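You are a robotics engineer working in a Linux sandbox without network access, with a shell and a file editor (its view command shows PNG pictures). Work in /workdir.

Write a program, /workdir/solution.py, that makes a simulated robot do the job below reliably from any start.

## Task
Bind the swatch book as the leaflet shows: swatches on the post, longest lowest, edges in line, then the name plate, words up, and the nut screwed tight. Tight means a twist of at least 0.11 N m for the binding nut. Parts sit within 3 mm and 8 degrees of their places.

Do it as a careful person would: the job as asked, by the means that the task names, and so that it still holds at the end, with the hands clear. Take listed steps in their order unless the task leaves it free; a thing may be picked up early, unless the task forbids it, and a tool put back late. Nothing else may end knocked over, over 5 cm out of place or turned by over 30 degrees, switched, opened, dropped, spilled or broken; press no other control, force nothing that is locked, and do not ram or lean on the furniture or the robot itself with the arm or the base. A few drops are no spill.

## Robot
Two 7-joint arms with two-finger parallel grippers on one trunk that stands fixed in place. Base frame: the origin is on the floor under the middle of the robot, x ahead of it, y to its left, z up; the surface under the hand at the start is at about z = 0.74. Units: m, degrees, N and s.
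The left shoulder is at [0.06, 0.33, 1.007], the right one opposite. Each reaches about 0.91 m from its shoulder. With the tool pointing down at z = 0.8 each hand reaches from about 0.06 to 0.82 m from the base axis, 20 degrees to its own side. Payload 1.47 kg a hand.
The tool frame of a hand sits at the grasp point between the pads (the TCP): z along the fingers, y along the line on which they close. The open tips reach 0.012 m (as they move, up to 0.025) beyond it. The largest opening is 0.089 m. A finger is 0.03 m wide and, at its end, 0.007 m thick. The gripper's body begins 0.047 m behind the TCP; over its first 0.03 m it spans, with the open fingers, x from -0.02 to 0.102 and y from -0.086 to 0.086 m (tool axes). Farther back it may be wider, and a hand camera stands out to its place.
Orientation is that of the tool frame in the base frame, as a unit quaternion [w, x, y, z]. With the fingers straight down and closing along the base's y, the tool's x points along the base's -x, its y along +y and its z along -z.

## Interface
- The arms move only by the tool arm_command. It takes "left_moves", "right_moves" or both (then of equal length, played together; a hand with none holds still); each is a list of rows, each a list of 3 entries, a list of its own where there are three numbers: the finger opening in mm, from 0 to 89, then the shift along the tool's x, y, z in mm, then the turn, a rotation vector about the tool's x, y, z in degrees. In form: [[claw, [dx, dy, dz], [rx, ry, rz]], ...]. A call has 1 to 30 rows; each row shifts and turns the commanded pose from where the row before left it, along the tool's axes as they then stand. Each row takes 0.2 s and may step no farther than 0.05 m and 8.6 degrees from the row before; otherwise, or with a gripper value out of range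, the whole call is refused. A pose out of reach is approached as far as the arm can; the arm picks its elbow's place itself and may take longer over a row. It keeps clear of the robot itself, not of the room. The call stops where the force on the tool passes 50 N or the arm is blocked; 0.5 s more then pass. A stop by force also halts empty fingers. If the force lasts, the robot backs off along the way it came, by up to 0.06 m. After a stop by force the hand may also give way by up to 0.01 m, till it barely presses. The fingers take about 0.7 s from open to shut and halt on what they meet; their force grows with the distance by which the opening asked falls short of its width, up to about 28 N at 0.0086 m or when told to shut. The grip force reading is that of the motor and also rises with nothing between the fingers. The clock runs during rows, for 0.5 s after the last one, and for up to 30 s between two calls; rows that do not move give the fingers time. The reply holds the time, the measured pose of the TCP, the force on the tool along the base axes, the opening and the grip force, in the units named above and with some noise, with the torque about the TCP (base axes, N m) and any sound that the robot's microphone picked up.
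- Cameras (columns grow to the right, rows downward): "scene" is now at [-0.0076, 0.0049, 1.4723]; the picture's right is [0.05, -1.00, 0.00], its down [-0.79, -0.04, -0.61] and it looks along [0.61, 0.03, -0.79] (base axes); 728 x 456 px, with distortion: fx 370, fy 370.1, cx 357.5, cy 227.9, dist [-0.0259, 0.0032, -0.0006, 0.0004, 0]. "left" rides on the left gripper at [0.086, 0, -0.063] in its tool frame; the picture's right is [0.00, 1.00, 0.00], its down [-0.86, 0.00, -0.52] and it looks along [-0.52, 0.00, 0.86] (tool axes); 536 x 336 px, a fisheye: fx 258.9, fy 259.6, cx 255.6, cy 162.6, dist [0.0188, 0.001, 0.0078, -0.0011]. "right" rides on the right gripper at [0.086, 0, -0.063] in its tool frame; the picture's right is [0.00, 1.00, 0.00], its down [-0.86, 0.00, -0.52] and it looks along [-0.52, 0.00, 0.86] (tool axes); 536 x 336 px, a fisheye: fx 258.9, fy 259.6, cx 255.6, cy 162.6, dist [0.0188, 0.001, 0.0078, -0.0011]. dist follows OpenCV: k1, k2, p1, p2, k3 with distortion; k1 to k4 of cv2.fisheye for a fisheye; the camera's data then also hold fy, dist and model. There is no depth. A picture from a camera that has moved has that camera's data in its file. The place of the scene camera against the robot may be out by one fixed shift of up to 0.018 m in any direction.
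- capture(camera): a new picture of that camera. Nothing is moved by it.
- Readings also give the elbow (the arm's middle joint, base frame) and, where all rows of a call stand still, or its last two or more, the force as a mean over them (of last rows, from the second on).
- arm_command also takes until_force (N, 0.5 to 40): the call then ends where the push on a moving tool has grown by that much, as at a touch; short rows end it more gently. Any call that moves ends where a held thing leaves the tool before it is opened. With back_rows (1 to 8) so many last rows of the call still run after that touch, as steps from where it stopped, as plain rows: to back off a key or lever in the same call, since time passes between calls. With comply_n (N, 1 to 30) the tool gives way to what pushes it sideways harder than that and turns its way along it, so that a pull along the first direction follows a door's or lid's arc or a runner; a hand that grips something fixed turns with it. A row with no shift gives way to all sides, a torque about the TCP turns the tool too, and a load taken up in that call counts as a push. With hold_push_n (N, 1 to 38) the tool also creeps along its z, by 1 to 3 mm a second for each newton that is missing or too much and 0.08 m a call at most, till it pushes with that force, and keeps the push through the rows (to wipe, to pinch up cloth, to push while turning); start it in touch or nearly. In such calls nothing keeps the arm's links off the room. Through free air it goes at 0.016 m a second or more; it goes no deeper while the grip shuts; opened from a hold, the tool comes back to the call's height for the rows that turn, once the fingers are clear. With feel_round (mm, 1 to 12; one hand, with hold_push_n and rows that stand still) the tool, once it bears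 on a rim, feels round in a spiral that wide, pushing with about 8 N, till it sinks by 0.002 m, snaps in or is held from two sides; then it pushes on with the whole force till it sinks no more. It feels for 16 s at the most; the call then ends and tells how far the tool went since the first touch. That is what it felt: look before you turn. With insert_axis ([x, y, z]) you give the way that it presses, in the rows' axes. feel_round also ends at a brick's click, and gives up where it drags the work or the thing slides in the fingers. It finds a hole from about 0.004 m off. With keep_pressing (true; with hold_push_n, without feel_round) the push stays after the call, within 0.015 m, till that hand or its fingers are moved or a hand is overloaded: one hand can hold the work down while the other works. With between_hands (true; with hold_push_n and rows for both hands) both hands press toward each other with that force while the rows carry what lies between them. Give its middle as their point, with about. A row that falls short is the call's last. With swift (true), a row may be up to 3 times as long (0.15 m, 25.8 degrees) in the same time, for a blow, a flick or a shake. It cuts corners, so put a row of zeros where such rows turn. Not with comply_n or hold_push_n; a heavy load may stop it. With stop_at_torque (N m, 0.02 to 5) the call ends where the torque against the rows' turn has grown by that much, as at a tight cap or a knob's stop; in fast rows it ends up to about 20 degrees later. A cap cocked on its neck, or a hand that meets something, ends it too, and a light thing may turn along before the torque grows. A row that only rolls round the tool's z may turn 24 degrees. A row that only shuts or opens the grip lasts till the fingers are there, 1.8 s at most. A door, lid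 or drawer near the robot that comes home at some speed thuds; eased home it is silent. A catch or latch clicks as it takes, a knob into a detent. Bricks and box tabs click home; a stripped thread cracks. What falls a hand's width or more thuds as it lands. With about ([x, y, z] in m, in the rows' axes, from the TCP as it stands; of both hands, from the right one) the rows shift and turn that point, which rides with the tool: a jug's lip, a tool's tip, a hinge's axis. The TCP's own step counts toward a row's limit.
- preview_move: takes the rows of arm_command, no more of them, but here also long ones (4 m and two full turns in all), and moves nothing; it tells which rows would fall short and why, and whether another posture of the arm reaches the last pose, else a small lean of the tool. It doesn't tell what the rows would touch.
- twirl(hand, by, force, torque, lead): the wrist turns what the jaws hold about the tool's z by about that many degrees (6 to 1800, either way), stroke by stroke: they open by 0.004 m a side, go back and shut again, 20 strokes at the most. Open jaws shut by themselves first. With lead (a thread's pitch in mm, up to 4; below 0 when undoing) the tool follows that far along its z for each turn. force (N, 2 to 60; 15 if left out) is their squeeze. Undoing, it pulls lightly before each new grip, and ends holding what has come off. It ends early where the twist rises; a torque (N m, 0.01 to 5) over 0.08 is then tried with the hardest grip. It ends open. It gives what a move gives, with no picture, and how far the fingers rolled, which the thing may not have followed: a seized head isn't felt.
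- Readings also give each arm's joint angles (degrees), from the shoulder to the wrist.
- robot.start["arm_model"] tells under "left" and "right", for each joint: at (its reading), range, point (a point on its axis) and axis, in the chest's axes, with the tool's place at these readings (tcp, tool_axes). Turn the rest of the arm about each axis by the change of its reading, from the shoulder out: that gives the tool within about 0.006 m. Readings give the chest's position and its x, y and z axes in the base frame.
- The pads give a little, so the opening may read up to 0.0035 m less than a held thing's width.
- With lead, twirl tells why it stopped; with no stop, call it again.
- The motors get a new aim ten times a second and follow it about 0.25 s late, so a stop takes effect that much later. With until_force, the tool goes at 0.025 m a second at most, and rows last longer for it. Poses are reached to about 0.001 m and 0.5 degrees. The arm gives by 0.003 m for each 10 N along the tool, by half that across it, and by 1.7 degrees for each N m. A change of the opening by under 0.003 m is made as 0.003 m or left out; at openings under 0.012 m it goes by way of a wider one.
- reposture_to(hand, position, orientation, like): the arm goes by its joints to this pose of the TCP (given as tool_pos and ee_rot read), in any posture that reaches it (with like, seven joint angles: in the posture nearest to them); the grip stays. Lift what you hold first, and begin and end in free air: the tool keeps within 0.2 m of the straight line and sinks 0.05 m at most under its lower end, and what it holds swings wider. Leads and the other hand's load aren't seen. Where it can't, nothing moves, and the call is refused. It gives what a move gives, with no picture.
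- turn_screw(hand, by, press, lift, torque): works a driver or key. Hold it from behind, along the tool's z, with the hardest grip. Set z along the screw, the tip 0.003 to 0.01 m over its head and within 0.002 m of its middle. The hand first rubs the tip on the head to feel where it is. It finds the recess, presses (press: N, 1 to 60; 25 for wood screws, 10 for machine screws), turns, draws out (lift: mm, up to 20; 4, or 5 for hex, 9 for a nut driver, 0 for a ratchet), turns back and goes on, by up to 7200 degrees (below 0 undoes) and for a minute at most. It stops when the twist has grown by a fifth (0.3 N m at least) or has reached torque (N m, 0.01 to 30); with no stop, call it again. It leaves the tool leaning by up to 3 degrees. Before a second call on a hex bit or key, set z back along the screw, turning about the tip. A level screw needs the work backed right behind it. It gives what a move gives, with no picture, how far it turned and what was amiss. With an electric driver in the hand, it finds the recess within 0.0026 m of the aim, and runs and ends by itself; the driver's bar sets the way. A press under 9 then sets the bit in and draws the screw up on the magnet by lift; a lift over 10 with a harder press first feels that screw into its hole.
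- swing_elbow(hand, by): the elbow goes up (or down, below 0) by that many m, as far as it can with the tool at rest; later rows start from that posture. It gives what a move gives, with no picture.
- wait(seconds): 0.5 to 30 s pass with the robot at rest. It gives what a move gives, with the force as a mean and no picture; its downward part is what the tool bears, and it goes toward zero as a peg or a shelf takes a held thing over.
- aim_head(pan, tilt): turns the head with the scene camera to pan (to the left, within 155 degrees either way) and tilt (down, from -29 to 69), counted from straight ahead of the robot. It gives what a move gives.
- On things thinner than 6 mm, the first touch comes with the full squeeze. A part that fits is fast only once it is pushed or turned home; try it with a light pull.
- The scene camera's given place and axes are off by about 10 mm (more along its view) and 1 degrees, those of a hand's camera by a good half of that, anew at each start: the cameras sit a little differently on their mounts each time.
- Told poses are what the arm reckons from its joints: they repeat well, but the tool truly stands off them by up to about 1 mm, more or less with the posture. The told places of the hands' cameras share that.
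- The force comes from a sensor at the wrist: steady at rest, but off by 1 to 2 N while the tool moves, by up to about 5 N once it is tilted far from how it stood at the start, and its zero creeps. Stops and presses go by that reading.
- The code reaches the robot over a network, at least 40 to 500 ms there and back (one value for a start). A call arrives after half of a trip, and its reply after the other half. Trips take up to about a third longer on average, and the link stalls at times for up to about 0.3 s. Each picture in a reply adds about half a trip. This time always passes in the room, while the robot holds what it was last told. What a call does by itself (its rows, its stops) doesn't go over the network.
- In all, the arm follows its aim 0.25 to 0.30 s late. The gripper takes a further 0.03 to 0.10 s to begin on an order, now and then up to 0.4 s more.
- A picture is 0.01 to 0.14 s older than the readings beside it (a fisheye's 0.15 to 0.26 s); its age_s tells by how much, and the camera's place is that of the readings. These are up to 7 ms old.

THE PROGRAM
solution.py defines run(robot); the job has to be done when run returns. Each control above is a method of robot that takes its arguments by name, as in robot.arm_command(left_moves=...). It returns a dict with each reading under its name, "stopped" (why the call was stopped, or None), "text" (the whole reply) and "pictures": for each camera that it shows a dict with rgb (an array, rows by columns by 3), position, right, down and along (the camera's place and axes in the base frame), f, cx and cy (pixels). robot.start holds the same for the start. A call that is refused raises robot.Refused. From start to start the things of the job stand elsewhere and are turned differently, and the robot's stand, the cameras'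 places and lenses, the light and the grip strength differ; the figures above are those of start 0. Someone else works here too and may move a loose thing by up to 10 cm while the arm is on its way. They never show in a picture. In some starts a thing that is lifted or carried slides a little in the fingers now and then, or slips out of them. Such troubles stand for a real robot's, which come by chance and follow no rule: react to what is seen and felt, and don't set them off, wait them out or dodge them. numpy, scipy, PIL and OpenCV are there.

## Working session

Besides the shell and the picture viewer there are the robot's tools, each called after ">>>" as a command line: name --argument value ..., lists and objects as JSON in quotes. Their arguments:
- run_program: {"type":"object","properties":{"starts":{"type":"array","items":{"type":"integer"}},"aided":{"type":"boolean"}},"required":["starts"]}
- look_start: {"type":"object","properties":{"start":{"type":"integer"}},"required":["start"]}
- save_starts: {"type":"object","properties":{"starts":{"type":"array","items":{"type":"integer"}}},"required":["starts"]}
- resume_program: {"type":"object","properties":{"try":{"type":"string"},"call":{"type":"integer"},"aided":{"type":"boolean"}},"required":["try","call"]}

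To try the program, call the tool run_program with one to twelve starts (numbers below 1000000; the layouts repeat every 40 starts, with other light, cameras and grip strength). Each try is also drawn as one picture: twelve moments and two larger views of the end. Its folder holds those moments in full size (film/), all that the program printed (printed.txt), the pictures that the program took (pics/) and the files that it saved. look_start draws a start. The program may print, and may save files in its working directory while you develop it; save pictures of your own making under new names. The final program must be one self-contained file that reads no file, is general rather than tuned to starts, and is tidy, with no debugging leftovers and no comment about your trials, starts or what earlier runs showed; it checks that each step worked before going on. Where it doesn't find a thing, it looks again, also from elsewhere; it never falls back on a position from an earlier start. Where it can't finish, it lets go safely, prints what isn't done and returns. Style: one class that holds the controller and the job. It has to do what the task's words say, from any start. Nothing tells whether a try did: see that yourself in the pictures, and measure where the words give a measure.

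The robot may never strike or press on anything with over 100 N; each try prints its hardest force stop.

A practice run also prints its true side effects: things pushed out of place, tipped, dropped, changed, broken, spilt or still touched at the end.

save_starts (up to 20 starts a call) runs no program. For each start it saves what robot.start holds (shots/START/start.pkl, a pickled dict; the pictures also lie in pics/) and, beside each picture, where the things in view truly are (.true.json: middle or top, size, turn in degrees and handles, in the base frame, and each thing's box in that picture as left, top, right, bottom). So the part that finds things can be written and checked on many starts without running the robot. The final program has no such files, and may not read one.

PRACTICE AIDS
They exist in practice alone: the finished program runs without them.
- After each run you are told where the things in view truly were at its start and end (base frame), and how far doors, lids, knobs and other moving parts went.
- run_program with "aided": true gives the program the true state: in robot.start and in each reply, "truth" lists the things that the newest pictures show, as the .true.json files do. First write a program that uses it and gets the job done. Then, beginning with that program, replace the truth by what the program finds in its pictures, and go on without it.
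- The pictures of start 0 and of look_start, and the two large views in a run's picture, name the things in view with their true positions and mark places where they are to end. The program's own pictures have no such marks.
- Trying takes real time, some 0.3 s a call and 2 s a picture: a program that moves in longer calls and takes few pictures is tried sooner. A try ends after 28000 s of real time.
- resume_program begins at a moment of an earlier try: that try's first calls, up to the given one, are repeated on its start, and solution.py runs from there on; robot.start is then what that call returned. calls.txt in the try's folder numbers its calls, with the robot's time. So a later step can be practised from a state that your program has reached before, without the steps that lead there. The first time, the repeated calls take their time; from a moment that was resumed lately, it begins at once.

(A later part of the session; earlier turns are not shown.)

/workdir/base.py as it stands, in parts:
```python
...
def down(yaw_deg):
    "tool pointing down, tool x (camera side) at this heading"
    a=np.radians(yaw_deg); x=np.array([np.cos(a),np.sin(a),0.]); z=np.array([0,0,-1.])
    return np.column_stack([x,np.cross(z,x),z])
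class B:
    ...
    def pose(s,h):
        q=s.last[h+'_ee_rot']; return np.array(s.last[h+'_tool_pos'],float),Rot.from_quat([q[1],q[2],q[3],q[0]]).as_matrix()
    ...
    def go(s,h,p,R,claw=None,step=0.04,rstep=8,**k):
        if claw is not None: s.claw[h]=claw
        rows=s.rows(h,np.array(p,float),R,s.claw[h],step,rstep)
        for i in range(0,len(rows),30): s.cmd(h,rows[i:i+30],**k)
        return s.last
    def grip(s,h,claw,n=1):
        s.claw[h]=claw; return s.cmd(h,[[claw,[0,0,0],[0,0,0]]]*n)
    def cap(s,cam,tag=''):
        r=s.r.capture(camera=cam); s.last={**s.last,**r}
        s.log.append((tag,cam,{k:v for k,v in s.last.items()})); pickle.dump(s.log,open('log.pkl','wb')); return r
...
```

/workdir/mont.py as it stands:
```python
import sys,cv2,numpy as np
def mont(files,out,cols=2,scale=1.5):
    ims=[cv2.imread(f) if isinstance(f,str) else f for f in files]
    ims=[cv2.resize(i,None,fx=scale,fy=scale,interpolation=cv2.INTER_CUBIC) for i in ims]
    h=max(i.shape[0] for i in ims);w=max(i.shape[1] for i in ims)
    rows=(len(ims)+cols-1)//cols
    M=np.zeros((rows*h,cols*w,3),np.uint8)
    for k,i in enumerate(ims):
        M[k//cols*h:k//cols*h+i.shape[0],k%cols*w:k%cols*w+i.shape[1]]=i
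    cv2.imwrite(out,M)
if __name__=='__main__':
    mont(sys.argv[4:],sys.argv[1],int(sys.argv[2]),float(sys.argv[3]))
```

View /workdir/v/a.png

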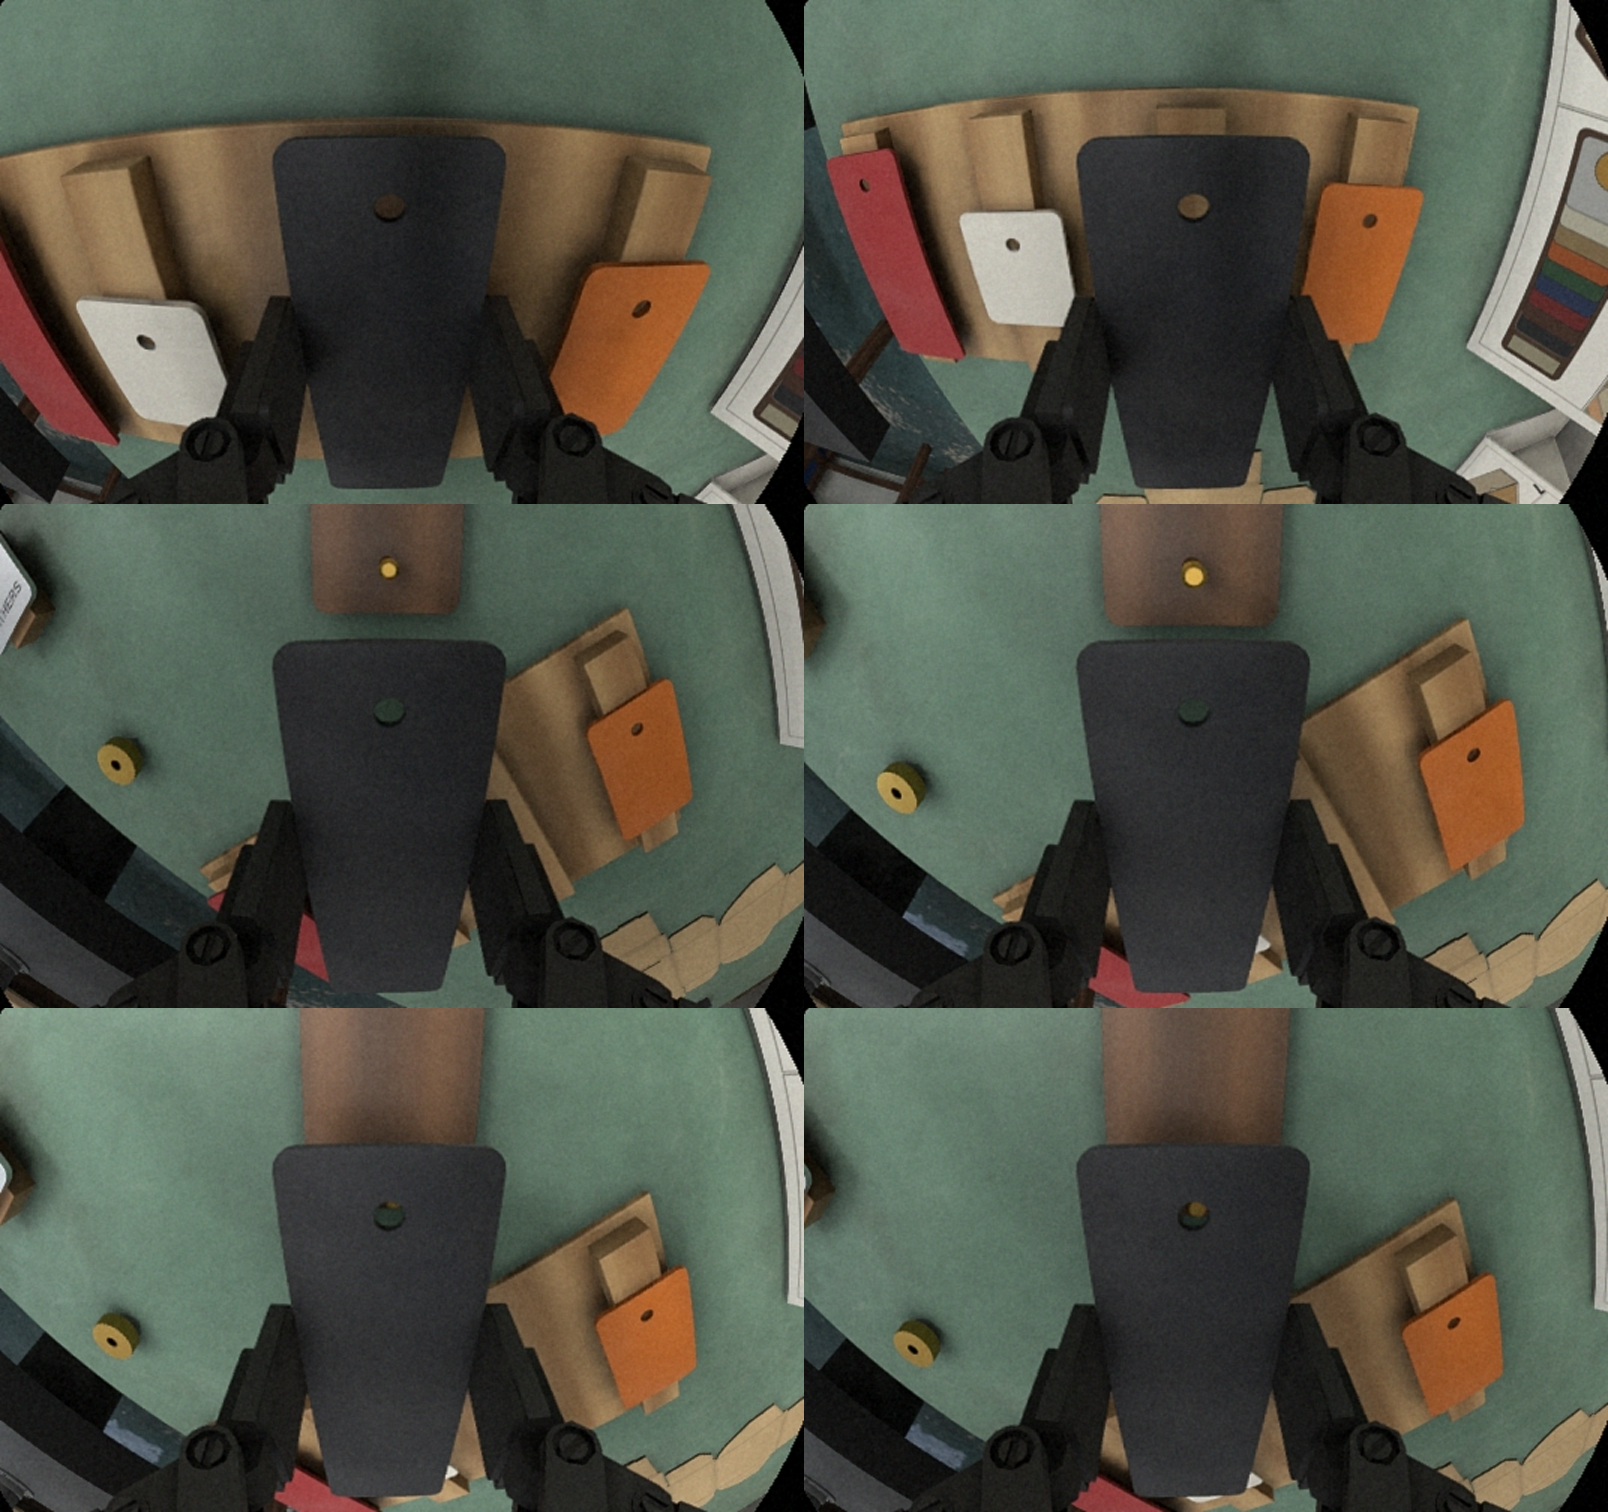

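```bash
cd /workdir; python3 - <<'E'
import pickle,numpy as np
from scipy.spatial.transform import Rotation as Rot
np.set_printoptions(precision=3,suppress=True,linewidth=200)
for s in range(0,40,3):
    d=pickle.load(open(f'shots/{s}/start.pkl','rb'))
    for h in ('left','right'):
        q=d[h+'_ee_rot'];R=Rot.from_quat([*q[1:],q[0]]).as_matrix();p=np.array(d[h+'_tool_pos']);c=d['pictures'][h]
        print(s,h[0],np.round(p,2),R.T@(c['position']-p),R.T@c['along'],R.T@c['right'],c['f'],c['cx'],c['cy'],c['rgb'].shape[:2],c['model'],d[h+'_joint angles'][6])
E
python3 -c "
from mont import *
mont([f'shots/{s}/pics/000_{h}.png' for s in (3,9,15,17,24,29,30,35) for h in ('left','right')],'v/a.png',4,0.75)"
```

```text
0 l [0.49 0.21 1.  ] [ 0.086  0.    -0.063] [-0.517 -0.001  0.856] [-0.001  1.     0.001] 258.9 255.6 162.6 (336, 536) fisheye -139.9
0 r [ 0.43 -0.18  1.01] [ 0.087  0.001 -0.064] [-0.518 -0.     0.855] [-0.  1.  0.] 258.9 255.6 162.6 (336, 536) fisheye -139.3
3 l [0.41 0.21 1.02] [ 0.086 -0.    -0.062] [-0.518 -0.     0.855] [0.    1.    0.001] 258.9 255.6 162.6 (336, 536) fisheye -155.7
3 r [ 0.37 -0.12  1.07] [ 0.086 -0.001 -0.064] [-0.519 -0.001  0.855] [-0.001  1.     0.001] 258.9 255.6 162.6 (336, 536) fisheye -142.4
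6 l [0.48 0.24 0.99] [ 0.086 -0.    -0.063] [-0.516 -0.001  0.856] [-0.     1.     0.001] 258.9 255.6 162.6 (336, 536) fisheye -145.0
6 r [ 0.59 -0.2   0.98] [ 0.086 -0.001 -0.064] [-0.517 -0.002  0.856] [-0.001  1.     0.001] 258.9 255.6 162.6 (336, 536) fisheye -154.9
9 l [0.5  0.4  0.99] [ 0.086 -0.    -0.063] [-0.516  0.     0.856] [0. 1. 0.] 258.9 255.6 162.6 (336, 536) fisheye 149.6
9 r [ 0.46 -0.07  1.02] [ 0.087 -0.001 -0.064] [-0.517 -0.001  0.856] [-0.     1.     0.001] 258.9 255.6 162.6 (336, 536) fisheye -146.9
12 l [0.45 0.1  1.02] [ 0.086  0.    -0.063] [-0.519  0.002  0.855] [-0.001  1.    -0.003] 258.9 255.6 162.6 (336, 536) fisheye -149.4
12 r [ 0.45 -0.31  1.02] [ 0.086  0.001 -0.064] [-0.518  0.001  0.855] [-0.002  1.    -0.002] 258.9 255.6 162.6 (336, 536) fisheye -155.0
15 l [0.44 0.13 0.98] [ 0.086 -0.    -0.062] [-0.517  0.     0.856] [-0.  1. -0.] 258.9 255.6 162.6 (336, 536) fisheye -151.1
15 r [ 0.4  -0.24  1.05] [ 0.085 -0.001 -0.064] [-0.516  0.     0.857] [0.001 1.    0.   ] 258.9 255.6 162.6 (336, 536) fisheye -138.4
18 l [0.46 0.25 0.99] [ 0.086  0.    -0.063] [-0.516  0.001  0.856] [-0.     1.    -0.001] 258.9 255.6 162.6 (336, 536) fisheye -163.0
18 r [ 0.46 -0.07  0.97] [ 0.086 -0.001 -0.064] [-0.517 -0.     0.856] [-0.001  1.    -0.   ] 258.9 255.6 162.6 (336, 536) fisheye -147.1
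21 l [0.42 0.2  1.03] [ 0.086 -0.001 -0.062] [-0.516  0.001  0.857] [ 0.002  1.    -0.001] 258.9 255.6 162.6 (336, 536) fisheye -155.0
21 r [ 0.43 -0.18  1.08] [ 0.087 -0.001 -0.064] [-0.516  0.001  0.857] [ 0.001  1.    -0.001] 258.9 255.6 162.6 (336, 536) fisheye -139.8
24 l [0.41 0.21 1.08] [ 0.086  0.    -0.062] [-0.516  0.002  0.856] [ 0.003  1.    -0.001] 258.9 255.6 162.6 (336, 536) fisheye -150.8
24 r [ 0.42 -0.18  1.02] [ 0.085  0.001 -0.064] [-0.517  0.001  0.856] [ 0.001  1.    -0.001] 258.9 255.6 162.6 (336, 536) fisheye -139.1
27 l [0.44 0.13 0.99] [ 0.087 -0.001 -0.063] [-0.517 -0.001  0.856] [-0.002  1.     0.   ] 258.9 255.6 162.6 (336, 536) fisheye -151.0
27 r [ 0.58 -0.32  0.98] [ 0.088 -0.001 -0.063] [-0.518 -0.001  0.856] [-0.004  1.    -0.001] 258.9 255.6 162.6 (336, 536) fisheye -147.9
30 l [0.44 0.15 1.01] [ 0.087  0.001 -0.062] [-0.519  0.     0.855] [0.001 1.    0.   ] 258.9 255.6 162.6 (336, 536) fisheye -152.2
30 r [ 0.39 -0.25  1.06] [ 0.086  0.001 -0.064] [-0.518  0.     0.855] [0.002 1.    0.001] 258.9 255.6 162.6 (336, 536) fisheye -138.9
33 l [0.46 0.23 1.06] [ 0.086  0.    -0.063] [-0.517 -0.002  0.856] [-0.     1.     0.002] 258.9 255.6 162.6 (336, 536) fisheye -153.0
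33 r [ 0.43 -0.16  1.  ] [ 0.085 -0.    -0.064] [-0.518 -0.002  0.855] [-0.001  1.     0.001] 258.9 255.6 162.6 (336, 536) fisheye -140.3
36 l [0.47 0.22 0.99] [ 0.086 -0.    -0.062] [-0.518 -0.     0.856] [0.001 1.    0.001] 258.9 255.6 162.6 (336, 536) fisheye -149.3
36 r [ 0.37 -0.12  1.07] [ 0.086 -0.001 -0.064] [-0.517  0.001  0.856] [0.002 1.    0.001] 258.9 255.6 162.6 (336, 536) fisheye -138.3
39 l [0.45 0.09 1.  ] [ 0.087 -0.    -0.062] [-0.518 -0.001  0.855] [0.    1.    0.001] 258.9 255.6 162.6 (336, 536) fisheye -149.3
39 r [ 0.55 -0.3   1.  ] [ 0.087  0.    -0.064] [-0.517  0.     0.856] [ 0.  1. -0.] 258.9 255.6 162.6 (336, 536) fisheye -149.9
```

View /workdir/v/a.png

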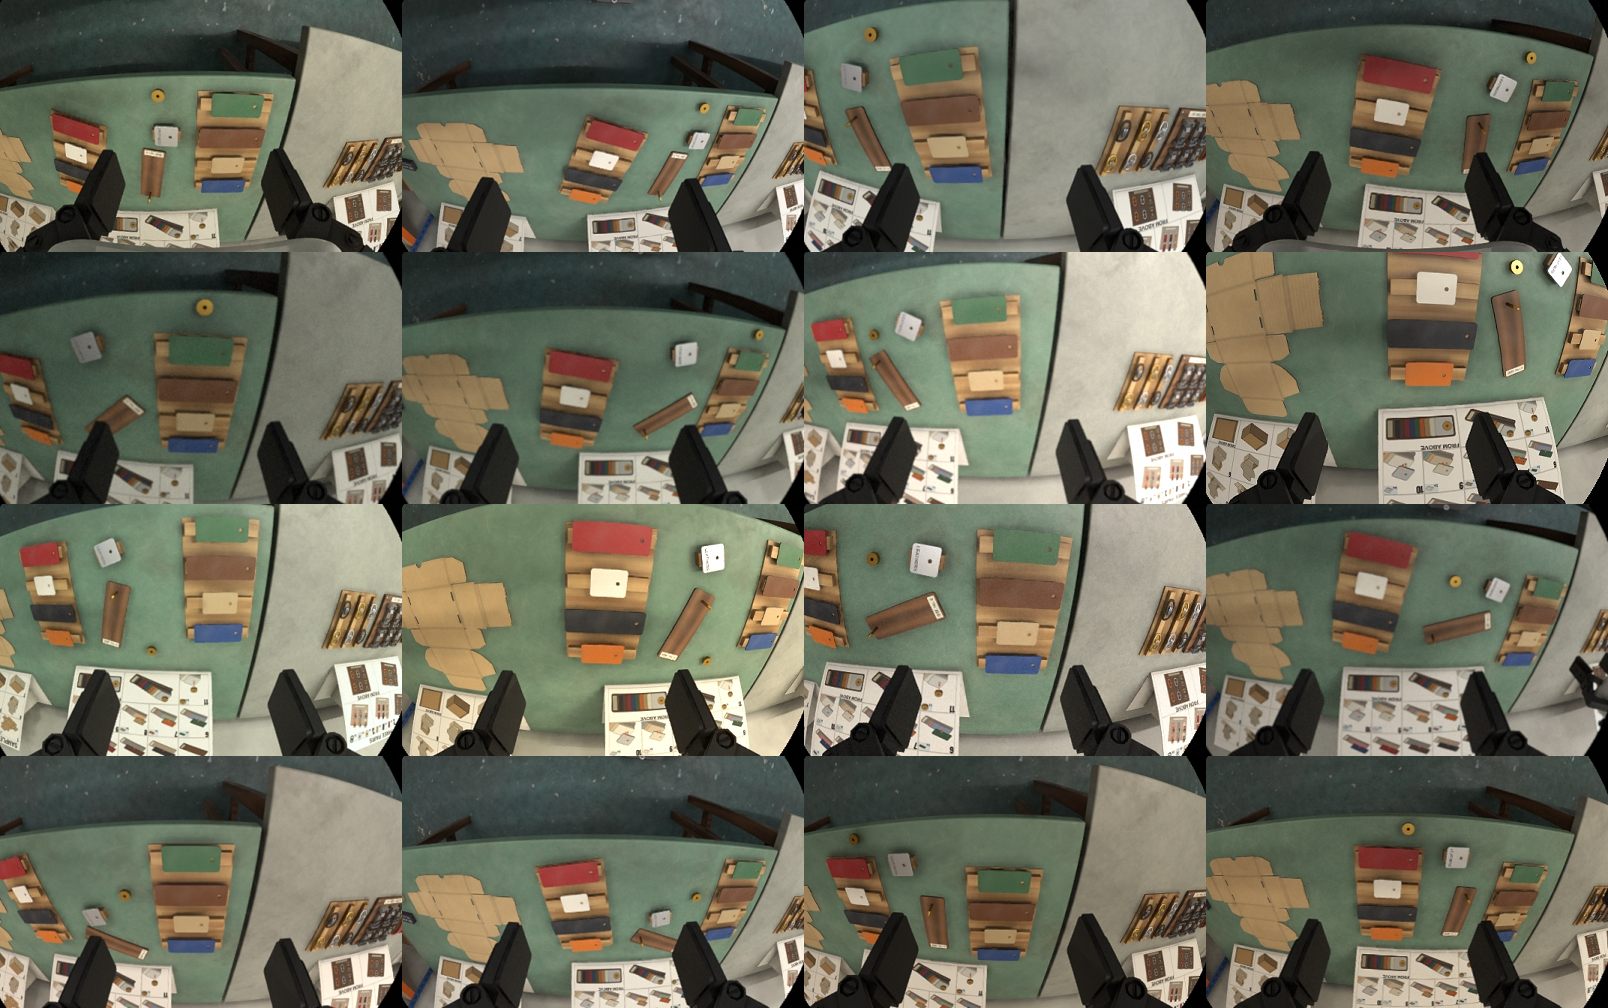

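```bash
cd /workdir; python3 - <<'E'
import pickle,numpy as np,cv2
from scipy.spatial.transform import Rotation as Rot
from mont import mont
np.set_printoptions(precision=2,suppress=True,linewidth=200)
for run in ('004_start0','005_start0'):
  L=pickle.load(open(f'runs/{run}/log.pkl','rb'))
  for tag,cam,d in L:
    if cam=='scene':continue
    h=cam;q=d[h+'_ee_rot'];R=Rot.from_quat([*q[1:],q[0]]).as_matrix();p=np.array(d[h+'_tool_pos']);c=d['pictures'][h]
    print(tag,R.T@(c['position']-p)*1000,R.T@c['along']*100,c['age_s'],end=' | ')
print(L[0][2]['taken'])
P='runs/005_start0/pics/'
a=cv2.imread(P+'065_right.png');b=cv2.imread(P+'060_right.png');c=cv2.imread('runs/004_start0/pics/058_right.png');d=cv2.imread('runs/004_start0/pics/064_right.png');e=cv2.imread(P+'069_right.png');f=cv2.imread('runs/004_start0/pics/061_right.png')
mont([a[10:90,220:300],b[85:165,220:300],c[110:190,220:300],d[65:145,220:300],e[85:165,220:300],f[95:175,195:275]],'v/a.png',3,6)
E
```

```text
open [ 87.4    0.47 -63.9 ] [-51.79   0.36  85.55] 0.198 | touch89 [ 86.9   0.6 -64. ] [-51.78  -0.07  85.55] 0.206 | touch70 [ 86.8   0.5 -64. ] [-51.79  -0.03  85.54] 0.185 | touch60 [ 86.9   0.6 -64.2] [-51.79  -0.05  85.54] 0.202 | touch50 [ 86.8   0.5 -64.3] [-51.79  -0.06  85.55] 0.195 | touch30 [ 86.9   0.7 -63.8] [-51.76  -0.05  85.57] 0.196 | touch23 [ 86.7   1.  -63.9] [-51.75  -0.05  85.57] 0.19 | touch0 [ 86.8   0.7 -63.9] [-51.75  -0.06  85.57] 0.199 | post [ 87.63  -0.22 -63.22] [-51.94  -0.15  85.46] 0.198 | post2 [ 85.73   0.56 -64.16] [-51.59  -0.14  85.66] 0.212 | nut [ 87.06   0.6  -64.05] [-51.7   -0.1   85.59] 0.207 | plate [ 86.79   1.54 -63.99] [-51.91  -0.04  85.47] 0.192 | leaf [ 87.     1.06 -63.9 ] [-51.92  -0.33  85.47] 0.21 | leaf2 [ 85.89   0.47 -64.48] [-51.7   -0.18  85.6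 ] 0.204 | board [ 86.73  -0.52 -64.21] [-51.69  -0.08  85.59] 0.194 | boardgrip [ 87.11  -0.2  -64.  ] [-51.75  -0.02  85.57] 0.192 | boardlift [ 86.72  -0.41 -64.1 ] [-51.74   0.01  85.58] 0.2 | after [ 86.36  -0.92 -64.24] [-51.74   0.05  85.58] 0.186 | sw [ 87.43  -1.29 -64.23] [-51.67  -0.01  85.63] 0.207 | sw [ 86.26  -0.63 -63.83] [-51.83  -0.05  85.53] 0.196 | sw [ 86.29  -1.09 -63.44] [-51.7    0.01  85.6 ] 0.206 | swgrip [ 86.61  -0.81 -63.84] [-51.71   0.01  85.6 ] 0.201 | swlift [ 86.67  -0.79 -64.25] [-51.62  -0.    85.65] 0.182 | over [ 86.    -1.13 -63.94] [-51.77  -0.08  85.55] 0.187 | over [ 86.31  -1.43 -63.88] [-51.84   0.03  85.51] 0.203 | over [ 86.38  -1.53 -64.52] [-51.53   0.01  85.7 ] 0.196 | over [ 85.87  -1.12 -63.83] [-51.87   0.14  85.5 ] 0.205 | 
```

View /workdir/v/a.png

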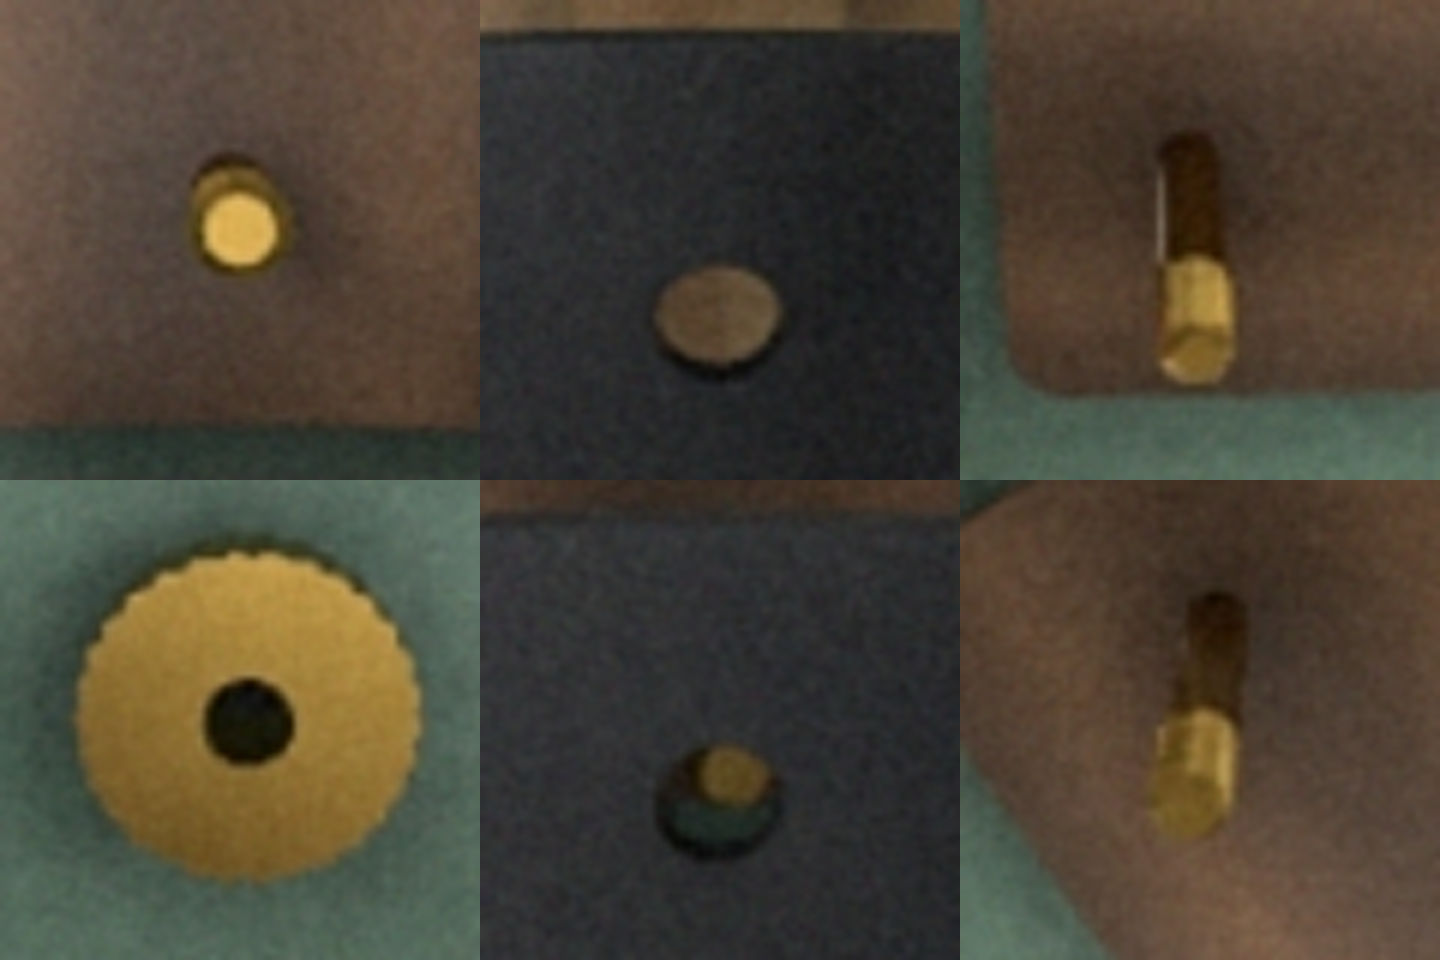

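```bash
cd /workdir; cat > p3.py <<'E'
def run(robot):
    b=B(robot); b.show=lambda h:None
    T=robot.start['truth']
    def turn(h,p,a0,a1,claw=None):
        n=int(max(1,np.ceil(abs(a1-a0)/90))); p0=b.pose(h)[0]
        for i in range(1,n+1): b.go(h,p0+(np.array(p)-p0)*i/n,down(a0+(a1-a0)*i/n),claw=claw)
        b.grip(h,b.claw[h],2)
        p1,R=b.pose(h); print(h,a1,np.round((p1-p)*1000,1),b.last[h+'_joint angles'],b.last['stopped'])
    for h,sg in (('right',-1),('left',1)):
        o='left' if h=='right' else 'right'
        if h=='right': turn(o,[0.35,0.42,1.0],180,180)
        rest=[t for t in T if t['name']=='swatch rest' and t['centre'][1]*sg>0][0]
        c=np.array(rest['centre']); c[0]-=0.03
        a=180; j7=b.last[h+'_joint angles'][6]
        seq=[(180,0.98,.02),(135,0.9,.04),(90,0.86,.04),(45,0.9,.04),(0,0.86,.04),(90,0.81,.03)] if h=='right' else [(180,0.98,.02),(270,0.86,.04),(360,0.86,.04),(405,0.9,.04),(450,0.86,.04),(450,0.81,.03)]
        if j7>0: seq=[(x-360 if x>200 else x,y,z) for x,y,z in seq]; seq=[seq[0]]+seq[:0:-1]
        for a1,z,back in seq:
            p=np.array([c[0],c[1],z])-back*down(a1)[:,0]
            turn(h,p,a,a1); a=a1; b.cap(h,'cal')
        bd=[t for t in T if t['name']=='back board'][0]
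        p=np.array([min(bd['centre'][0],0.62),bd['centre'][1]-0.03,0.86]); turn(h,p,a,a); b.cap(h,'board')
        pl=[t for t in T if t['name']=='name plate'][0]
        p=np.array([pl['centre'][0],pl['centre'][1]-0.06,0.82]); turn(h,p,a,a); b.cap(h,'plate')
        turn(h,[0.5,0,0.95],a,a); b.cap(h,'mid')
        turn(h,[0.35,0.42*sg,1.0],a,a)
    b.cap('scene')
E
cat base.py p3.py > solution.py
```

```text
(no output)
```

>>> run_program --starts '[0,9,15,24]' --aided true

```text
start 0: the program ran to its end; ended at 96 s after 61 calls; force stops 0; side effects: none; picture: runs/006_start0/film.png
truly, at the start (base frame, m): back board middle [0.586, 0.029, 0.762], turned 91.0 degrees; leather swatch middle [0.592, -0.173, 0.758], turned -94.0 degrees; leather swatch middle [0.521, 0.235, 0.758], turned -90.0 degrees; leather swatch middle [0.436, -0.161, 0.758], turned -94.0 degrees; leather swatch middle [0.677, 0.235, 0.758], turned -90.0 degrees; leather swatch middle [0.443, 0.234, 0.758], turned -90.0 degrees; leather swatch middle [0.67, -0.179, 0.758], turned -94.0 degrees; leather swatch middle [0.599, 0.235, 0.758], turned -90.0 degrees; leather swatch middle [0.514, -0.167, 0.758], turned -94.0 degrees; name plate middle [0.483, 0.108, 0.758], turned -96.0 degrees; binding nut middle [0.457, -0.002, 0.746], turned 173.0 degrees; swatch rest middle [0.56, 0.235, 0.748], turned -90.0 degrees; plate block middle [0.483, 0.108, 0.748], turned -96.0 degrees; swatch rest middle [0.553, -0.17, 0.748], turned -94.0 degrees; brown mailer left inner wall middle [0.59, -0.391, 0.741], turned to 0.0 degrees (shut 90.0, open 0.0); brown mailer left wall top middle [0.59, -0.425, 0.741], turned to 0.0 degrees (shut 90.0, open 0.0)
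truly, at the end (base frame, m): back board middle [0.586, 0.029, 0.762], turned 91.0 degrees; leather swatch middle [0.592, -0.173, 0.758], turned -94.0 degrees; leather swatch middle [0.521, 0.235, 0.758], turned -90.0 degrees; leather swatch middle [0.436, -0.161, 0.758], turned -94.0 degrees; leather swatch middle [0.677, 0.235, 0.758], turned -90.0 degrees; leather swatch middle [0.443, 0.234, 0.758], turned -90.0 degrees; leather swatch middle [0.67, -0.179, 0.758], turned -94.0 degrees; leather swatch middle [0.599, 0.235, 0.758], turned -90.0 degrees; leather swatch middle [0.514, -0.167, 0.758], turned -94.0 degrees; name plate middle [0.483, 0.108, 0.758], turned -96.0 degrees; binding nut middle [0.457, -0.002, 0.746], turned 173.0 degrees; brown mailer left front ear middle [0.506, -0.471, 0.741], turned to -0.0 degrees (shut 90.0, open 0.0); brown mailer front wall middle [0.505, -0.58, 0.741], turned to 0.0 degrees (shut 90.0, open 0.0); brown mailer left wall top middle [0.59, -0.425, 0.741], turned to 0.0 degrees (shut 90.0, open 0.0); brown mailer left inner wall middle [0.59, -0.391, 0.741], turned to 0.0 degrees (shut 90.0, open 0.0); brown mailer left outer wall middle [0.59, -0.46, 0.741], turned to -0.0 degrees (shut 90.0, open 0.0)
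truly, parts that move: brown mailer left inner wall turns from 90 (shut) to 0 (open) degrees: 0 at the start, 0 to 0 on the way, 0 at the end; brown mailer left wall top turns from 90 (shut) to 0 (open) degrees: 0 at the start, 0 to 0 on the way, 0 at the end; brown mailer left outer wall turns from 90 (shut) to 0 (open) degrees: -0 at the start, -0 to -0 on the way, -0 at the end; brown mailer left front ear turns from 90 (shut) to 0 (open) degrees: -0 at the start, -0 to -0 on the way, -0 at the end; brown mailer front wall turns from 90 (shut) to 0 (open) degrees: 0 at the start, 0 to 0 on the way, 0 at the end
left 180 [-0.3  0.3  0. ] [57.5, -65.1, -48.8, 138.3, -43.2, 94.7, -152.7] None
right 180 [ 0.   0.2 -0.3] [81.0, 17.3, -69.7, 106.0, 17.2, 68.7, -174.3] None
right 135 [0.5 0.2 0.2] [75.8, 27.3, -68.5, 112.5, 29.6, 60.6, -140.9] None
right 90 [ 0.2 -0.9 -0.2] [84.7, 34.0, -76.6, 121.5, 40.1, 56.9, -104.1] None
right 45 [-0.9  0.8  0.2] [98.9, 40.7, -92.8, 123.5, 45.2, 67.0, -61.4] None
right 0 [ 0.9 -0.6 -0.1] [99.4, 51.5, -90.0, 125.1, 56.8, 68.9, -19.1] None
right 90 [ 0.   0.5 -0.8] [80.5, 40.0, -69.6, 122.2, 48.9, 53.2, -108.1] None
right 90 [-0.4  0.1  0.8] [72.8, 52.6, -61.0, 83.4, 47.3, 71.7, -83.2] None
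right 90 [ 0.3 -0.7  0.4] [91.1, 48.7, -62.1, 100.6, 48.6, 62.3, -77.9] None
right 90 [-0.1  0.5  0. ] [93.9, 38.2, -74.1, 97.0, 38.1, 74.8, -77.8] None
right 90 [ 1.1 -0.7 -0.5] [126.1, 39.8, -151.0, 141.5, 18.7, 75.3, -126.0] None
left 180 [ 0.6  0.8 -0.8] [117.9, -35.4, -90.3, 106.5, -36.6, 76.5, -142.3] None
left 270 [0.6 0.3 0.7] [122.0, -22.0, -112.1, 124.0, -26.7, 50.5, -64.2] None
left 360 [-0.  0.  0.] [131.8, -6.8, -118.9, 132.0, -8.2, 45.1, 18.5] None
left 405 [-0.5 -0.6  0.3] [134.0, -5.1, -117.4, 125.8, -5.8, 51.9, 65.0] None
left 450 [ 0.4  0.5 -0.5] [150.1, -17.1, -132.1, 120.9, -16.6, 48.8, 117.9] None
left 450 [0.1 0.3 0.3] [151.4, -22.9, -135.4, 123.4, -23.9, 42.2, 121.9] None
left 450 [ 0.6  0.2 -0.2] [175.4, -48.5, -126.6, 83.4, -40.5, 68.5, 144.6] None
left 450 [-0.5 -0.6 -0.9] [158.3, -35.7, -119.1, 116.4, -40.4, 52.2, 151.6] None
left 450 [-0.2  0.3  0.9] [162.2, -32.5, -111.9, 98.1, -31.6, 71.2, 147.5] None
left 450 [ 0.4  0.2 -0.3] [57.2, -64.4, -48.9, 138.2, -42.8, 94.1, 116.7] None

start 9: the program ran to its end; ended at 68 s after 61 calls; force stops 0; side effects: none; picture: runs/006_start9/film.png
truly, at the start (base frame, m): back board middle [0.656, 0.117, 0.762], turned 7.0 degrees; leather swatch middle [0.631, -0.1, 0.758], turned -101.0 degrees; leather swatch middle [0.569, 0.308, 0.758], turned -86.0 degrees; leather swatch middle [0.478, -0.069, 0.758], turned -101.0 degrees; leather swatch middle [0.725, 0.32, 0.758], turned -86.0 degrees; leather swatch middle [0.492, 0.302, 0.758], turned -86.0 degrees; leather swatch middle [0.707, -0.116, 0.758], turned -101.0 degrees; leather swatch middle [0.647, 0.314, 0.758], turned -86.0 degrees; leather swatch middle [0.555, -0.085, 0.758], turned -101.0 degrees; name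 plate middle [0.496, 0.141, 0.758], turned -107.0 degrees; binding nut middle [0.427, 0.198, 0.746], turned 96.0 degrees; swatch rest middle [0.608, 0.311, 0.748], turned -86.0 degrees; swatch rest middle [0.593, -0.092, 0.748], turned -101.0 degrees; plate block middle [0.496, 0.141, 0.748], turned -107.0 degrees; pronged buckle middle [0.61, 0.67, 0.762], turned -2.0 degrees; pronged buckle middle [0.7, 0.67, 0.762], turned 3.0 degrees
truly, at the end (base frame, m): back board middle [0.656, 0.117, 0.762], turned 7.0 degrees; leather swatch middle [0.631, -0.1, 0.758], turned -101.0 degrees; leather swatch middle [0.569, 0.308, 0.758], turned -86.0 degrees; leather swatch middle [0.478, -0.069, 0.758], turned -101.0 degrees; leather swatch middle [0.725, 0.32, 0.758], turned -86.0 degrees; leather swatch middle [0.492, 0.302, 0.758], turned -86.0 degrees; leather swatch middle [0.707, -0.116, 0.758], turned -101.0 degrees; leather swatch middle [0.647, 0.314, 0.758], turned -86.0 degrees; leather swatch middle [0.555, -0.085, 0.758], turned -101.0 degrees; name plate middle [0.496, 0.141, 0.758], turned -107.0 degrees; binding nut middle [0.427, 0.198, 0.746], turned 96.0 degrees; brown mailer left front ear middle [0.506, -0.421, 0.741], turned to -0.0 degrees (shut 90.0, open 0.0); brown mailer front wall middle [0.505, -0.53, 0.741], turned to 0.0 degrees (shut 90.0, open 0.0); brown mailer left outer wall middle [0.59, -0.41, 0.741], turned to -0.0 degrees (shut 90.0, open 0.0); brown mailer left wall top middle [0.59, -0.375, 0.741], turned to 0.0 degrees (shut 90.0, open 0.0); brown mailer left inner wall middle [0.59, -0.341, 0.741], turned to 0.0 degrees (shut 90.0, open 0.0)
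truly, parts that move: brown mailer left inner wall turns from 90 (shut) to 0 (open) degrees: 0 at the start, 0 to 0 on the way, 0 at the end; brown mailer left wall top turns from 90 (shut) to 0 (open) degrees: 0 at the start, 0 to 0 on the way, 0 at the end; brown mailer left outer wall turns from 90 (shut) to 0 (open) degrees: -0 at the start, -0 to -0 on the way, -0 at the end; brown mailer left front ear turns from 90 (shut) to 0 (open) degrees: -0 at the start, -0 to -0 on the way, -0 at the end; brown mailer front wall turns from 90 (shut) to 0 (open) degrees: 0 at the start, 0 to 0 on the way, 0 at the end
left 180 [0.1 0.1 0.1] [-71.3, -48.2, 40.4, 140.4, 29.3, 81.2, 133.3] None
right 180 [-0.1 -0.3 -0.3] [23.6, 19.9, 1.0, 89.1, -0.4, 71.0, -155.2] None
right 135 [-0.1  0.4  0.5] [25.6, 22.8, -4.7, 98.1, 2.1, 59.2, -115.1] None
right 90 [ 0.4  0.4 -0.2] [32.9, 20.8, -12.6, 108.9, 5.9, 51.0, -72.6] None
right 45 [-0.2  0.2  0.2] [40.2, 13.7, -17.4, 112.0, 4.8, 54.9, -24.5] None
right 0 [-0.6 -0.8 -0.3] [46.0, 17.8, -20.1, 113.9, 7.8, 49.7, 21.7] None
right 90 [0.6 0.8 1.1] [28.6, 25.9, -6.6, 109.8, 4.3, 44.6, -70.2] None
right 90 [-1.4 -0.  -0.2] [38.7, 54.9, -4.0, 52.2, 3.3, 72.7, -55.0] None
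right 90 [-0.3 -0.1  0.2] [47.0, 34.2, -4.5, 94.5, 3.4, 51.6, -48.8] None
right 90 [0.2 0.3 0.2] [41.9, 16.3, -5.8, 99.1, 1.9, 64.9, -54.3] None
right 90 [ 1.4 -0.4 -1. ] [19.6, -40.0, -29.2, 141.6, -18.9, 75.2, -88.7] None
left 180 [-0.1  1.1 -1. ] [-118.2, -34.4, 103.2, 96.9, 34.3, 77.1, 159.2] None
left 90 [ 0.1 -0.1  0.5] [-128.7, -32.3, 130.2, 114.6, 32.9, 48.2, 73.1] None
left 90 [-0.1  0.3 -0.6] [-125.0, -27.0, 126.2, 112.8, 27.4, 53.7, 77.0] None
left 45 [ 0.2 -0.2  0. ] [-123.1, -13.8, 126.0, 118.0, 13.2, 54.3, 41.1] None
left 0 [-0.1 -0.7  0. ] [-131.6, -14.1, 132.5, 123.8, 14.1, 47.4, -8.0] None
left -90 [0.  0.4 0.4] [-146.5, -20.8, 141.3, 113.9, 16.6, 51.0, -104.0] None
left -90 [-0.2 -0.1  1.1] [-133.7, -36.6, 150.3, 88.5, 20.2, 60.3, -78.6] None
left -90 [ 0.7  0.6 -0.9] [-118.9, -21.0, 147.3, 120.1, 16.6, 42.9, -72.0] None
left -90 [-0.3 -0.6  0.2] [-115.4, -18.6, 148.2, 99.0, 10.5, 65.5, -60.5] None
left -90 [-1.3 -0.1 -0.1] [-141.0, 50.2, 138.4, 140.6, -30.9, 82.3, -76.0] None

start 15: the program ran to its end; ended at 83 s after 61 calls; force stops 0; side effects: none; picture: runs/006_start15/film.png
truly, at the start (base frame, m): back board middle [0.657, -0.047, 0.762], turned 128.0 degrees; leather swatch middle [0.655, -0.297, 0.758], turned -101.0 degrees; leather swatch middle [0.559, 0.145, 0.758], turned -93.0 degrees; leather swatch middle [0.503, -0.267, 0.758], turned -101.0 degrees; leather swatch middle [0.715, 0.137, 0.758], turned -93.0 degrees; leather swatch middle [0.481, 0.149, 0.758], turned -93.0 degrees; leather swatch middle [0.732, -0.312, 0.758], turned -101.0 degrees; leather swatch middle [0.637, 0.141, 0.758], turned -93.0 degrees; leather swatch middle [0.579, -0.282, 0.758], turned -101.0 degrees; name plate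 middle [0.471, -0.048, 0.758], turned -78.0 degrees; binding nut middle [0.412, 0.153, 0.746], turned -137.0 degrees; swatch rest middle [0.598, 0.143, 0.748], turned -93.0 degrees; plate block middle [0.471, -0.048, 0.748], turned -78.0 degrees; swatch rest middle [0.617, -0.29, 0.748], turned -101.0 degrees; brown mailer left inner wall middle [0.59, -0.491, 0.741], turned to 0.0 degrees (shut 90.0, open 0.0)
truly, at the end (base frame, m): back board middle [0.657, -0.047, 0.762], turned 128.0 degrees; leather swatch middle [0.655, -0.297, 0.758], turned -101.0 degrees; leather swatch middle [0.559, 0.145, 0.758], turned -93.0 degrees; leather swatch middle [0.503, -0.267, 0.758], turned -101.0 degrees; leather swatch middle [0.715, 0.137, 0.758], turned -93.0 degrees; leather swatch middle [0.481, 0.149, 0.758], turned -93.0 degrees; leather swatch middle [0.732, -0.312, 0.758], turned -101.0 degrees; leather swatch middle [0.637, 0.141, 0.758], turned -93.0 degrees; leather swatch middle [0.579, -0.282, 0.758], turned -101.0 degrees; name plate middle [0.471, -0.048, 0.758], turned -78.0 degrees; binding nut middle [0.412, 0.153, 0.746], turned -137.0 degrees; brown mailer left front ear middle [0.506, -0.571, 0.741], turned to -0.0 degrees (shut 90.0, open 0.0); brown mailer left inner wall middle [0.59, -0.491, 0.741], turned to 0.0 degrees (shut 90.0, open 0.0); pronged buckle middle [0.61, 0.52, 0.762], turned -2.0 degrees; brown mailer left wall top middle [0.59, -0.525, 0.741], turned to 0.0 degrees (shut 90.0, open 0.0); brown mailer left outer wall middle [0.59, -0.56, 0.741], turned to -0.0 degrees (shut 90.0, open 0.0)
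truly, parts that move: brown mailer left inner wall turns from 90 (shut) to 0 (open) degrees: 0 at the start, 0 to 0 on the way, 0 at the end; brown mailer left wall top turns from 90 (shut) to 0 (open) degrees: 0 at the start, 0 to 0 on the way, 0 at the end; brown mailer left outer wall turns from 90 (shut) to 0 (open) degrees: -0 at the start, -0 to -0 on the way, -0 at the end; brown mailer left back ear turns from 90 (shut) to 0 (open) degrees: 0 at the start, 0 to 0 on the way, 0 at the end; brown mailer left front ear turns from 90 (shut) to 0 (open) degrees: -0 at the start, -0 to -0 on the way, -0 at the end
left 180 [0.5 0.  0.3] [34.1, -46.5, -38.8, 140.6, -27.5, 80.1, -169.8] None
right 180 [-0.1  0.6  0. ] [128.9, -31.5, -109.7, 95.0, -30.6, 75.4, -155.4] None
right 135 [-0.7 -0.3 -0.3] [134.4, -31.8, -123.6, 101.1, -29.3, 63.6, -114.8] None
right 90 [0.4 0.3 0. ] [135.4, -26.2, -130.6, 111.5, -24.8, 53.3, -72.7] None
right 45 [ 0.2 -0.3  0.5] [138.5, -13.5, -134.7, 116.3, -11.8, 54.7, -35.1] None
right 0 [-0.1  0.3  0.1] [145.9, -14.7, -139.6, 121.5, -12.9, 47.7, 14.1] None
right 90 [-0.3 -0.1 -0.1] [137.6, -32.6, -132.5, 112.9, -31.8, 48.6, -67.2] None
right 90 [-0.7 -0.1 -0.1] [167.4, -45.7, -128.7, 86.4, -37.6, 66.2, -44.2] None
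right 90 [ 0.  -0.7 -0.1] [146.9, -26.7, -116.7, 126.5, -33.7, 46.1, -37.9] None
right 90 [ 0.8 -0.1 -0.1] [164.7, -30.9, -115.4, 97.5, -29.4, 71.0, -33.5] None
right 90 [-0.6  0.2 -1.7] [55.2, -63.2, -48.3, 139.0, -41.9, 92.6, -64.2] None
left 180 [ 0.5  0.6 -0.3] [55.4, 22.1, -43.5, 92.7, 15.9, 71.5, -171.1] None
left 270 [0.  0.2 0.4] [65.8, 29.9, -55.9, 110.7, 30.1, 55.4, -94.3] None
left 360 [-0.6 -0.2  0.5] [87.3, 39.9, -74.9, 115.4, 44.9, 61.1, -8.9] None
left 405 [ 0.4  0.1 -0.6] [88.2, 46.7, -81.1, 106.6, 48.9, 72.4, 36.6] None
left 450 [-0.1 -0.4  0.1] [82.2, 57.9, -79.4, 100.5, 59.2, 75.5, 78.8] None
left 450 [ 0.2  0.  -0.5] [80.3, 60.3, -74.4, 103.3, 62.8, 70.1, 76.1] None
left 450 [-0.3  0.1  1. ] [62.0, 69.5, -67.3, 51.1, 60.3, 86.6, 106.0] None
left 450 [ 0.5  0.3 -0.4] [95.7, 64.0, -73.0, 89.8, 62.7, 74.8, 103.8] None
left 450 [-0.6  0.1 -0.1] [97.2, 51.6, -86.7, 96.1, 52.0, 83.5, 94.5] None
left 450 [1.  0.1 0. ] [111.9, 46.0, -141.4, 140.5, 27.1, 79.9, 45.7] None

start 24: the program ran to its end; ended at 93 s after 61 calls; force stops 0; side effects: none; picture: runs/006_start24/film.png
truly, at the start (base frame, m): back board middle [0.546, 0.015, 0.762], turned -18.0 degrees; leather swatch middle [0.522, -0.164, 0.758], turned -93.0 degrees; leather swatch middle [0.426, 0.266, 0.758], turned -89.0 degrees; leather swatch middle [0.367, -0.155, 0.758], turned -93.0 degrees; leather swatch middle [0.582, 0.269, 0.758], turned -89.0 degrees; leather swatch middle [0.348, 0.264, 0.758], turned -89.0 degrees; leather swatch middle [0.6, -0.168, 0.758], turned -93.0 degrees; leather swatch middle [0.504, 0.267, 0.758], turned -89.0 degrees; leather swatch middle [0.444, -0.16, 0.758], turned -93.0 degrees; name plate middle [0.387, 0.033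, 0.758], turned -74.0 degrees; binding nut middle [0.642, 0.102, 0.746], turned 98.0 degrees; swatch rest middle [0.483, -0.162, 0.748], turned -93.0 degrees; swatch rest middle [0.465, 0.267, 0.748], turned -89.0 degrees; plate block middle [0.387, 0.033, 0.748], turned -74.0 degrees; brown mailer left inner wall middle [0.49, -0.391, 0.741], turned to 0.0 degrees (shut 90.0, open 0.0); brown mailer left wall top middle [0.49, -0.425, 0.741], turned to 0.0 degrees (shut 90.0, open 0.0)
truly, at the end (base frame, m): back board middle [0.546, 0.015, 0.762], turned -18.0 degrees; leather swatch middle [0.522, -0.164, 0.758], turned -93.0 degrees; leather swatch middle [0.426, 0.266, 0.758], turned -89.0 degrees; leather swatch middle [0.367, -0.155, 0.758], turned -93.0 degrees; leather swatch middle [0.582, 0.269, 0.758], turned -89.0 degrees; leather swatch middle [0.348, 0.264, 0.758], turned -89.0 degrees; leather swatch middle [0.6, -0.168, 0.758], turned -93.0 degrees; leather swatch middle [0.504, 0.267, 0.758], turned -89.0 degrees; leather swatch middle [0.444, -0.16, 0.758], turned -93.0 degrees; name plate middle [0.387, 0.033, 0.758], turned -74.0 degrees; binding nut middle [0.642, 0.102, 0.746], turned 98.0 degrees; brown mailer left front ear middle [0.406, -0.471, 0.741], turned to -0.0 degrees (shut 90.0, open 0.0); brown mailer left wall top middle [0.49, -0.425, 0.741], turned to 0.0 degrees (shut 90.0, open 0.0); brown mailer left inner wall middle [0.49, -0.391, 0.741], turned to 0.0 degrees (shut 90.0, open 0.0); brown mailer left outer wall middle [0.49, -0.46, 0.741], turned to -0.0 degrees (shut 90.0, open 0.0); brown mailer front wall middle [0.405, -0.58, 0.741], turned to 0.0 degrees (shut 90.0, open 0.0)
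truly, parts that move: brown mailer left inner wall turns from 90 (shut) to 0 (open) degrees: 0 at the start, 0 to 0 on the way, 0 at the end; brown mailer left wall top turns from 90 (shut) to 0 (open) degrees: 0 at the start, 0 to 0 on the way, 0 at the end; brown mailer left outer wall turns from 90 (shut) to 0 (open) degrees: -0 at the start, -0 to -0 on the way, -0 at the end; brown mailer left front ear turns from 90 (shut) to 0 (open) degrees: -0 at the start, -0 to -0 on the way, -0 at the end; brown mailer front wall turns from 90 (shut) to 0 (open) degrees: 0 at the start, 0 to 0 on the way, 0 at the end
left 180 [-0.4  0.2 -0.4] [38.7, -49.5, -41.5, 140.4, -30.6, 82.2, -166.7] None
right 180 [-0.5  0.   0.1] [89.8, -12.0, -63.6, 120.1, -11.8, 65.7, -148.3] None
right 135 [ 1.1 -0.5  0.2] [83.1, 0.1, -64.9, 128.5, 0.3, 51.5, -117.0] None
right 90 [ 0.2  0.6 -0.3] [78.9, -2.7, -60.7, 137.6, -3.2, 43.9, -69.7] None
right 45 [-1.1 -0.1  0.3] [70.8, -15.7, -48.3, 139.5, -15.1, 51.8, -11.9] None
right 0 [ 0.3 -0.1  0. ] [66.5, -7.2, -41.1, 142.2, -6.8, 43.5, 30.8] None
right 90 [ 0.   0.3 -0.2] [65.0, 8.2, -45.1, 139.2, 10.2, 35.5, -78.0] None
right 90 [-0.5 -0.1  0.3] [62.2, 31.6, -35.0, 98.4, 20.9, 56.6, -70.6] None
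right 90 [0.5 0.1 0. ] [80.5, 11.3, -37.6, 132.8, 10.9, 38.6, -55.3] None
right 90 [-0.1 -0.3 -0.3] [71.9, 20.0, -40.5, 99.5, 14.1, 65.5, -62.4] None
right 90 [1.4 0.2 0.7] [45.3, -53.2, -44.8, 139.2, -34.3, 85.6, -72.6] None
left 180 [0.5 0.5 0.1] [58.3, -19.5, -44.5, 128.5, -14.9, 66.6, -158.2] None
left 270 [ 0.5 -0.1  0.5] [40.9, -10.5, -37.7, 145.2, -8.9, 43.4, -79.8] None
left 360 [-0.   0.5  0.2] [31.3, -16.3, -21.0, 151.9, -8.7, 43.6, 17.2] None
left 405 [ 0.3 -0.8 -1. ] [26.2, -16.5, -11.0, 145.5, -4.2, 50.8, 63.2] None
left 450 [ 0.4 -0.1  0.6] [21.4, -5.8, -6.2, 142.5, -0.5, 43.4, 105.7] None
left 450 [-0.5  0.8  0.1] [20.6, 0.6, -6.7, 146.0, 0.1, 33.3, 103.9] None
left 450 [-0.4 -0.5 -1.3] [36.4, 30.4, -1.1, 93.7, 0.6, 56.1, 124.9] None
left 450 [-0.2 -0.3  0.1] [45.7, 15.1, 1.9, 124.3, -0.8, 40.8, 138.0] None
left 450 [-0.3  1.1  0.4] [38.3, 15.8, -1.7, 99.8, 0.5, 64.4, 126.7] None
left 450 [ 1.2 -0.4 -1. ] [15.7, -38.7, -26.2, 141.8, -16.6, 74.5, 89.5] None
```

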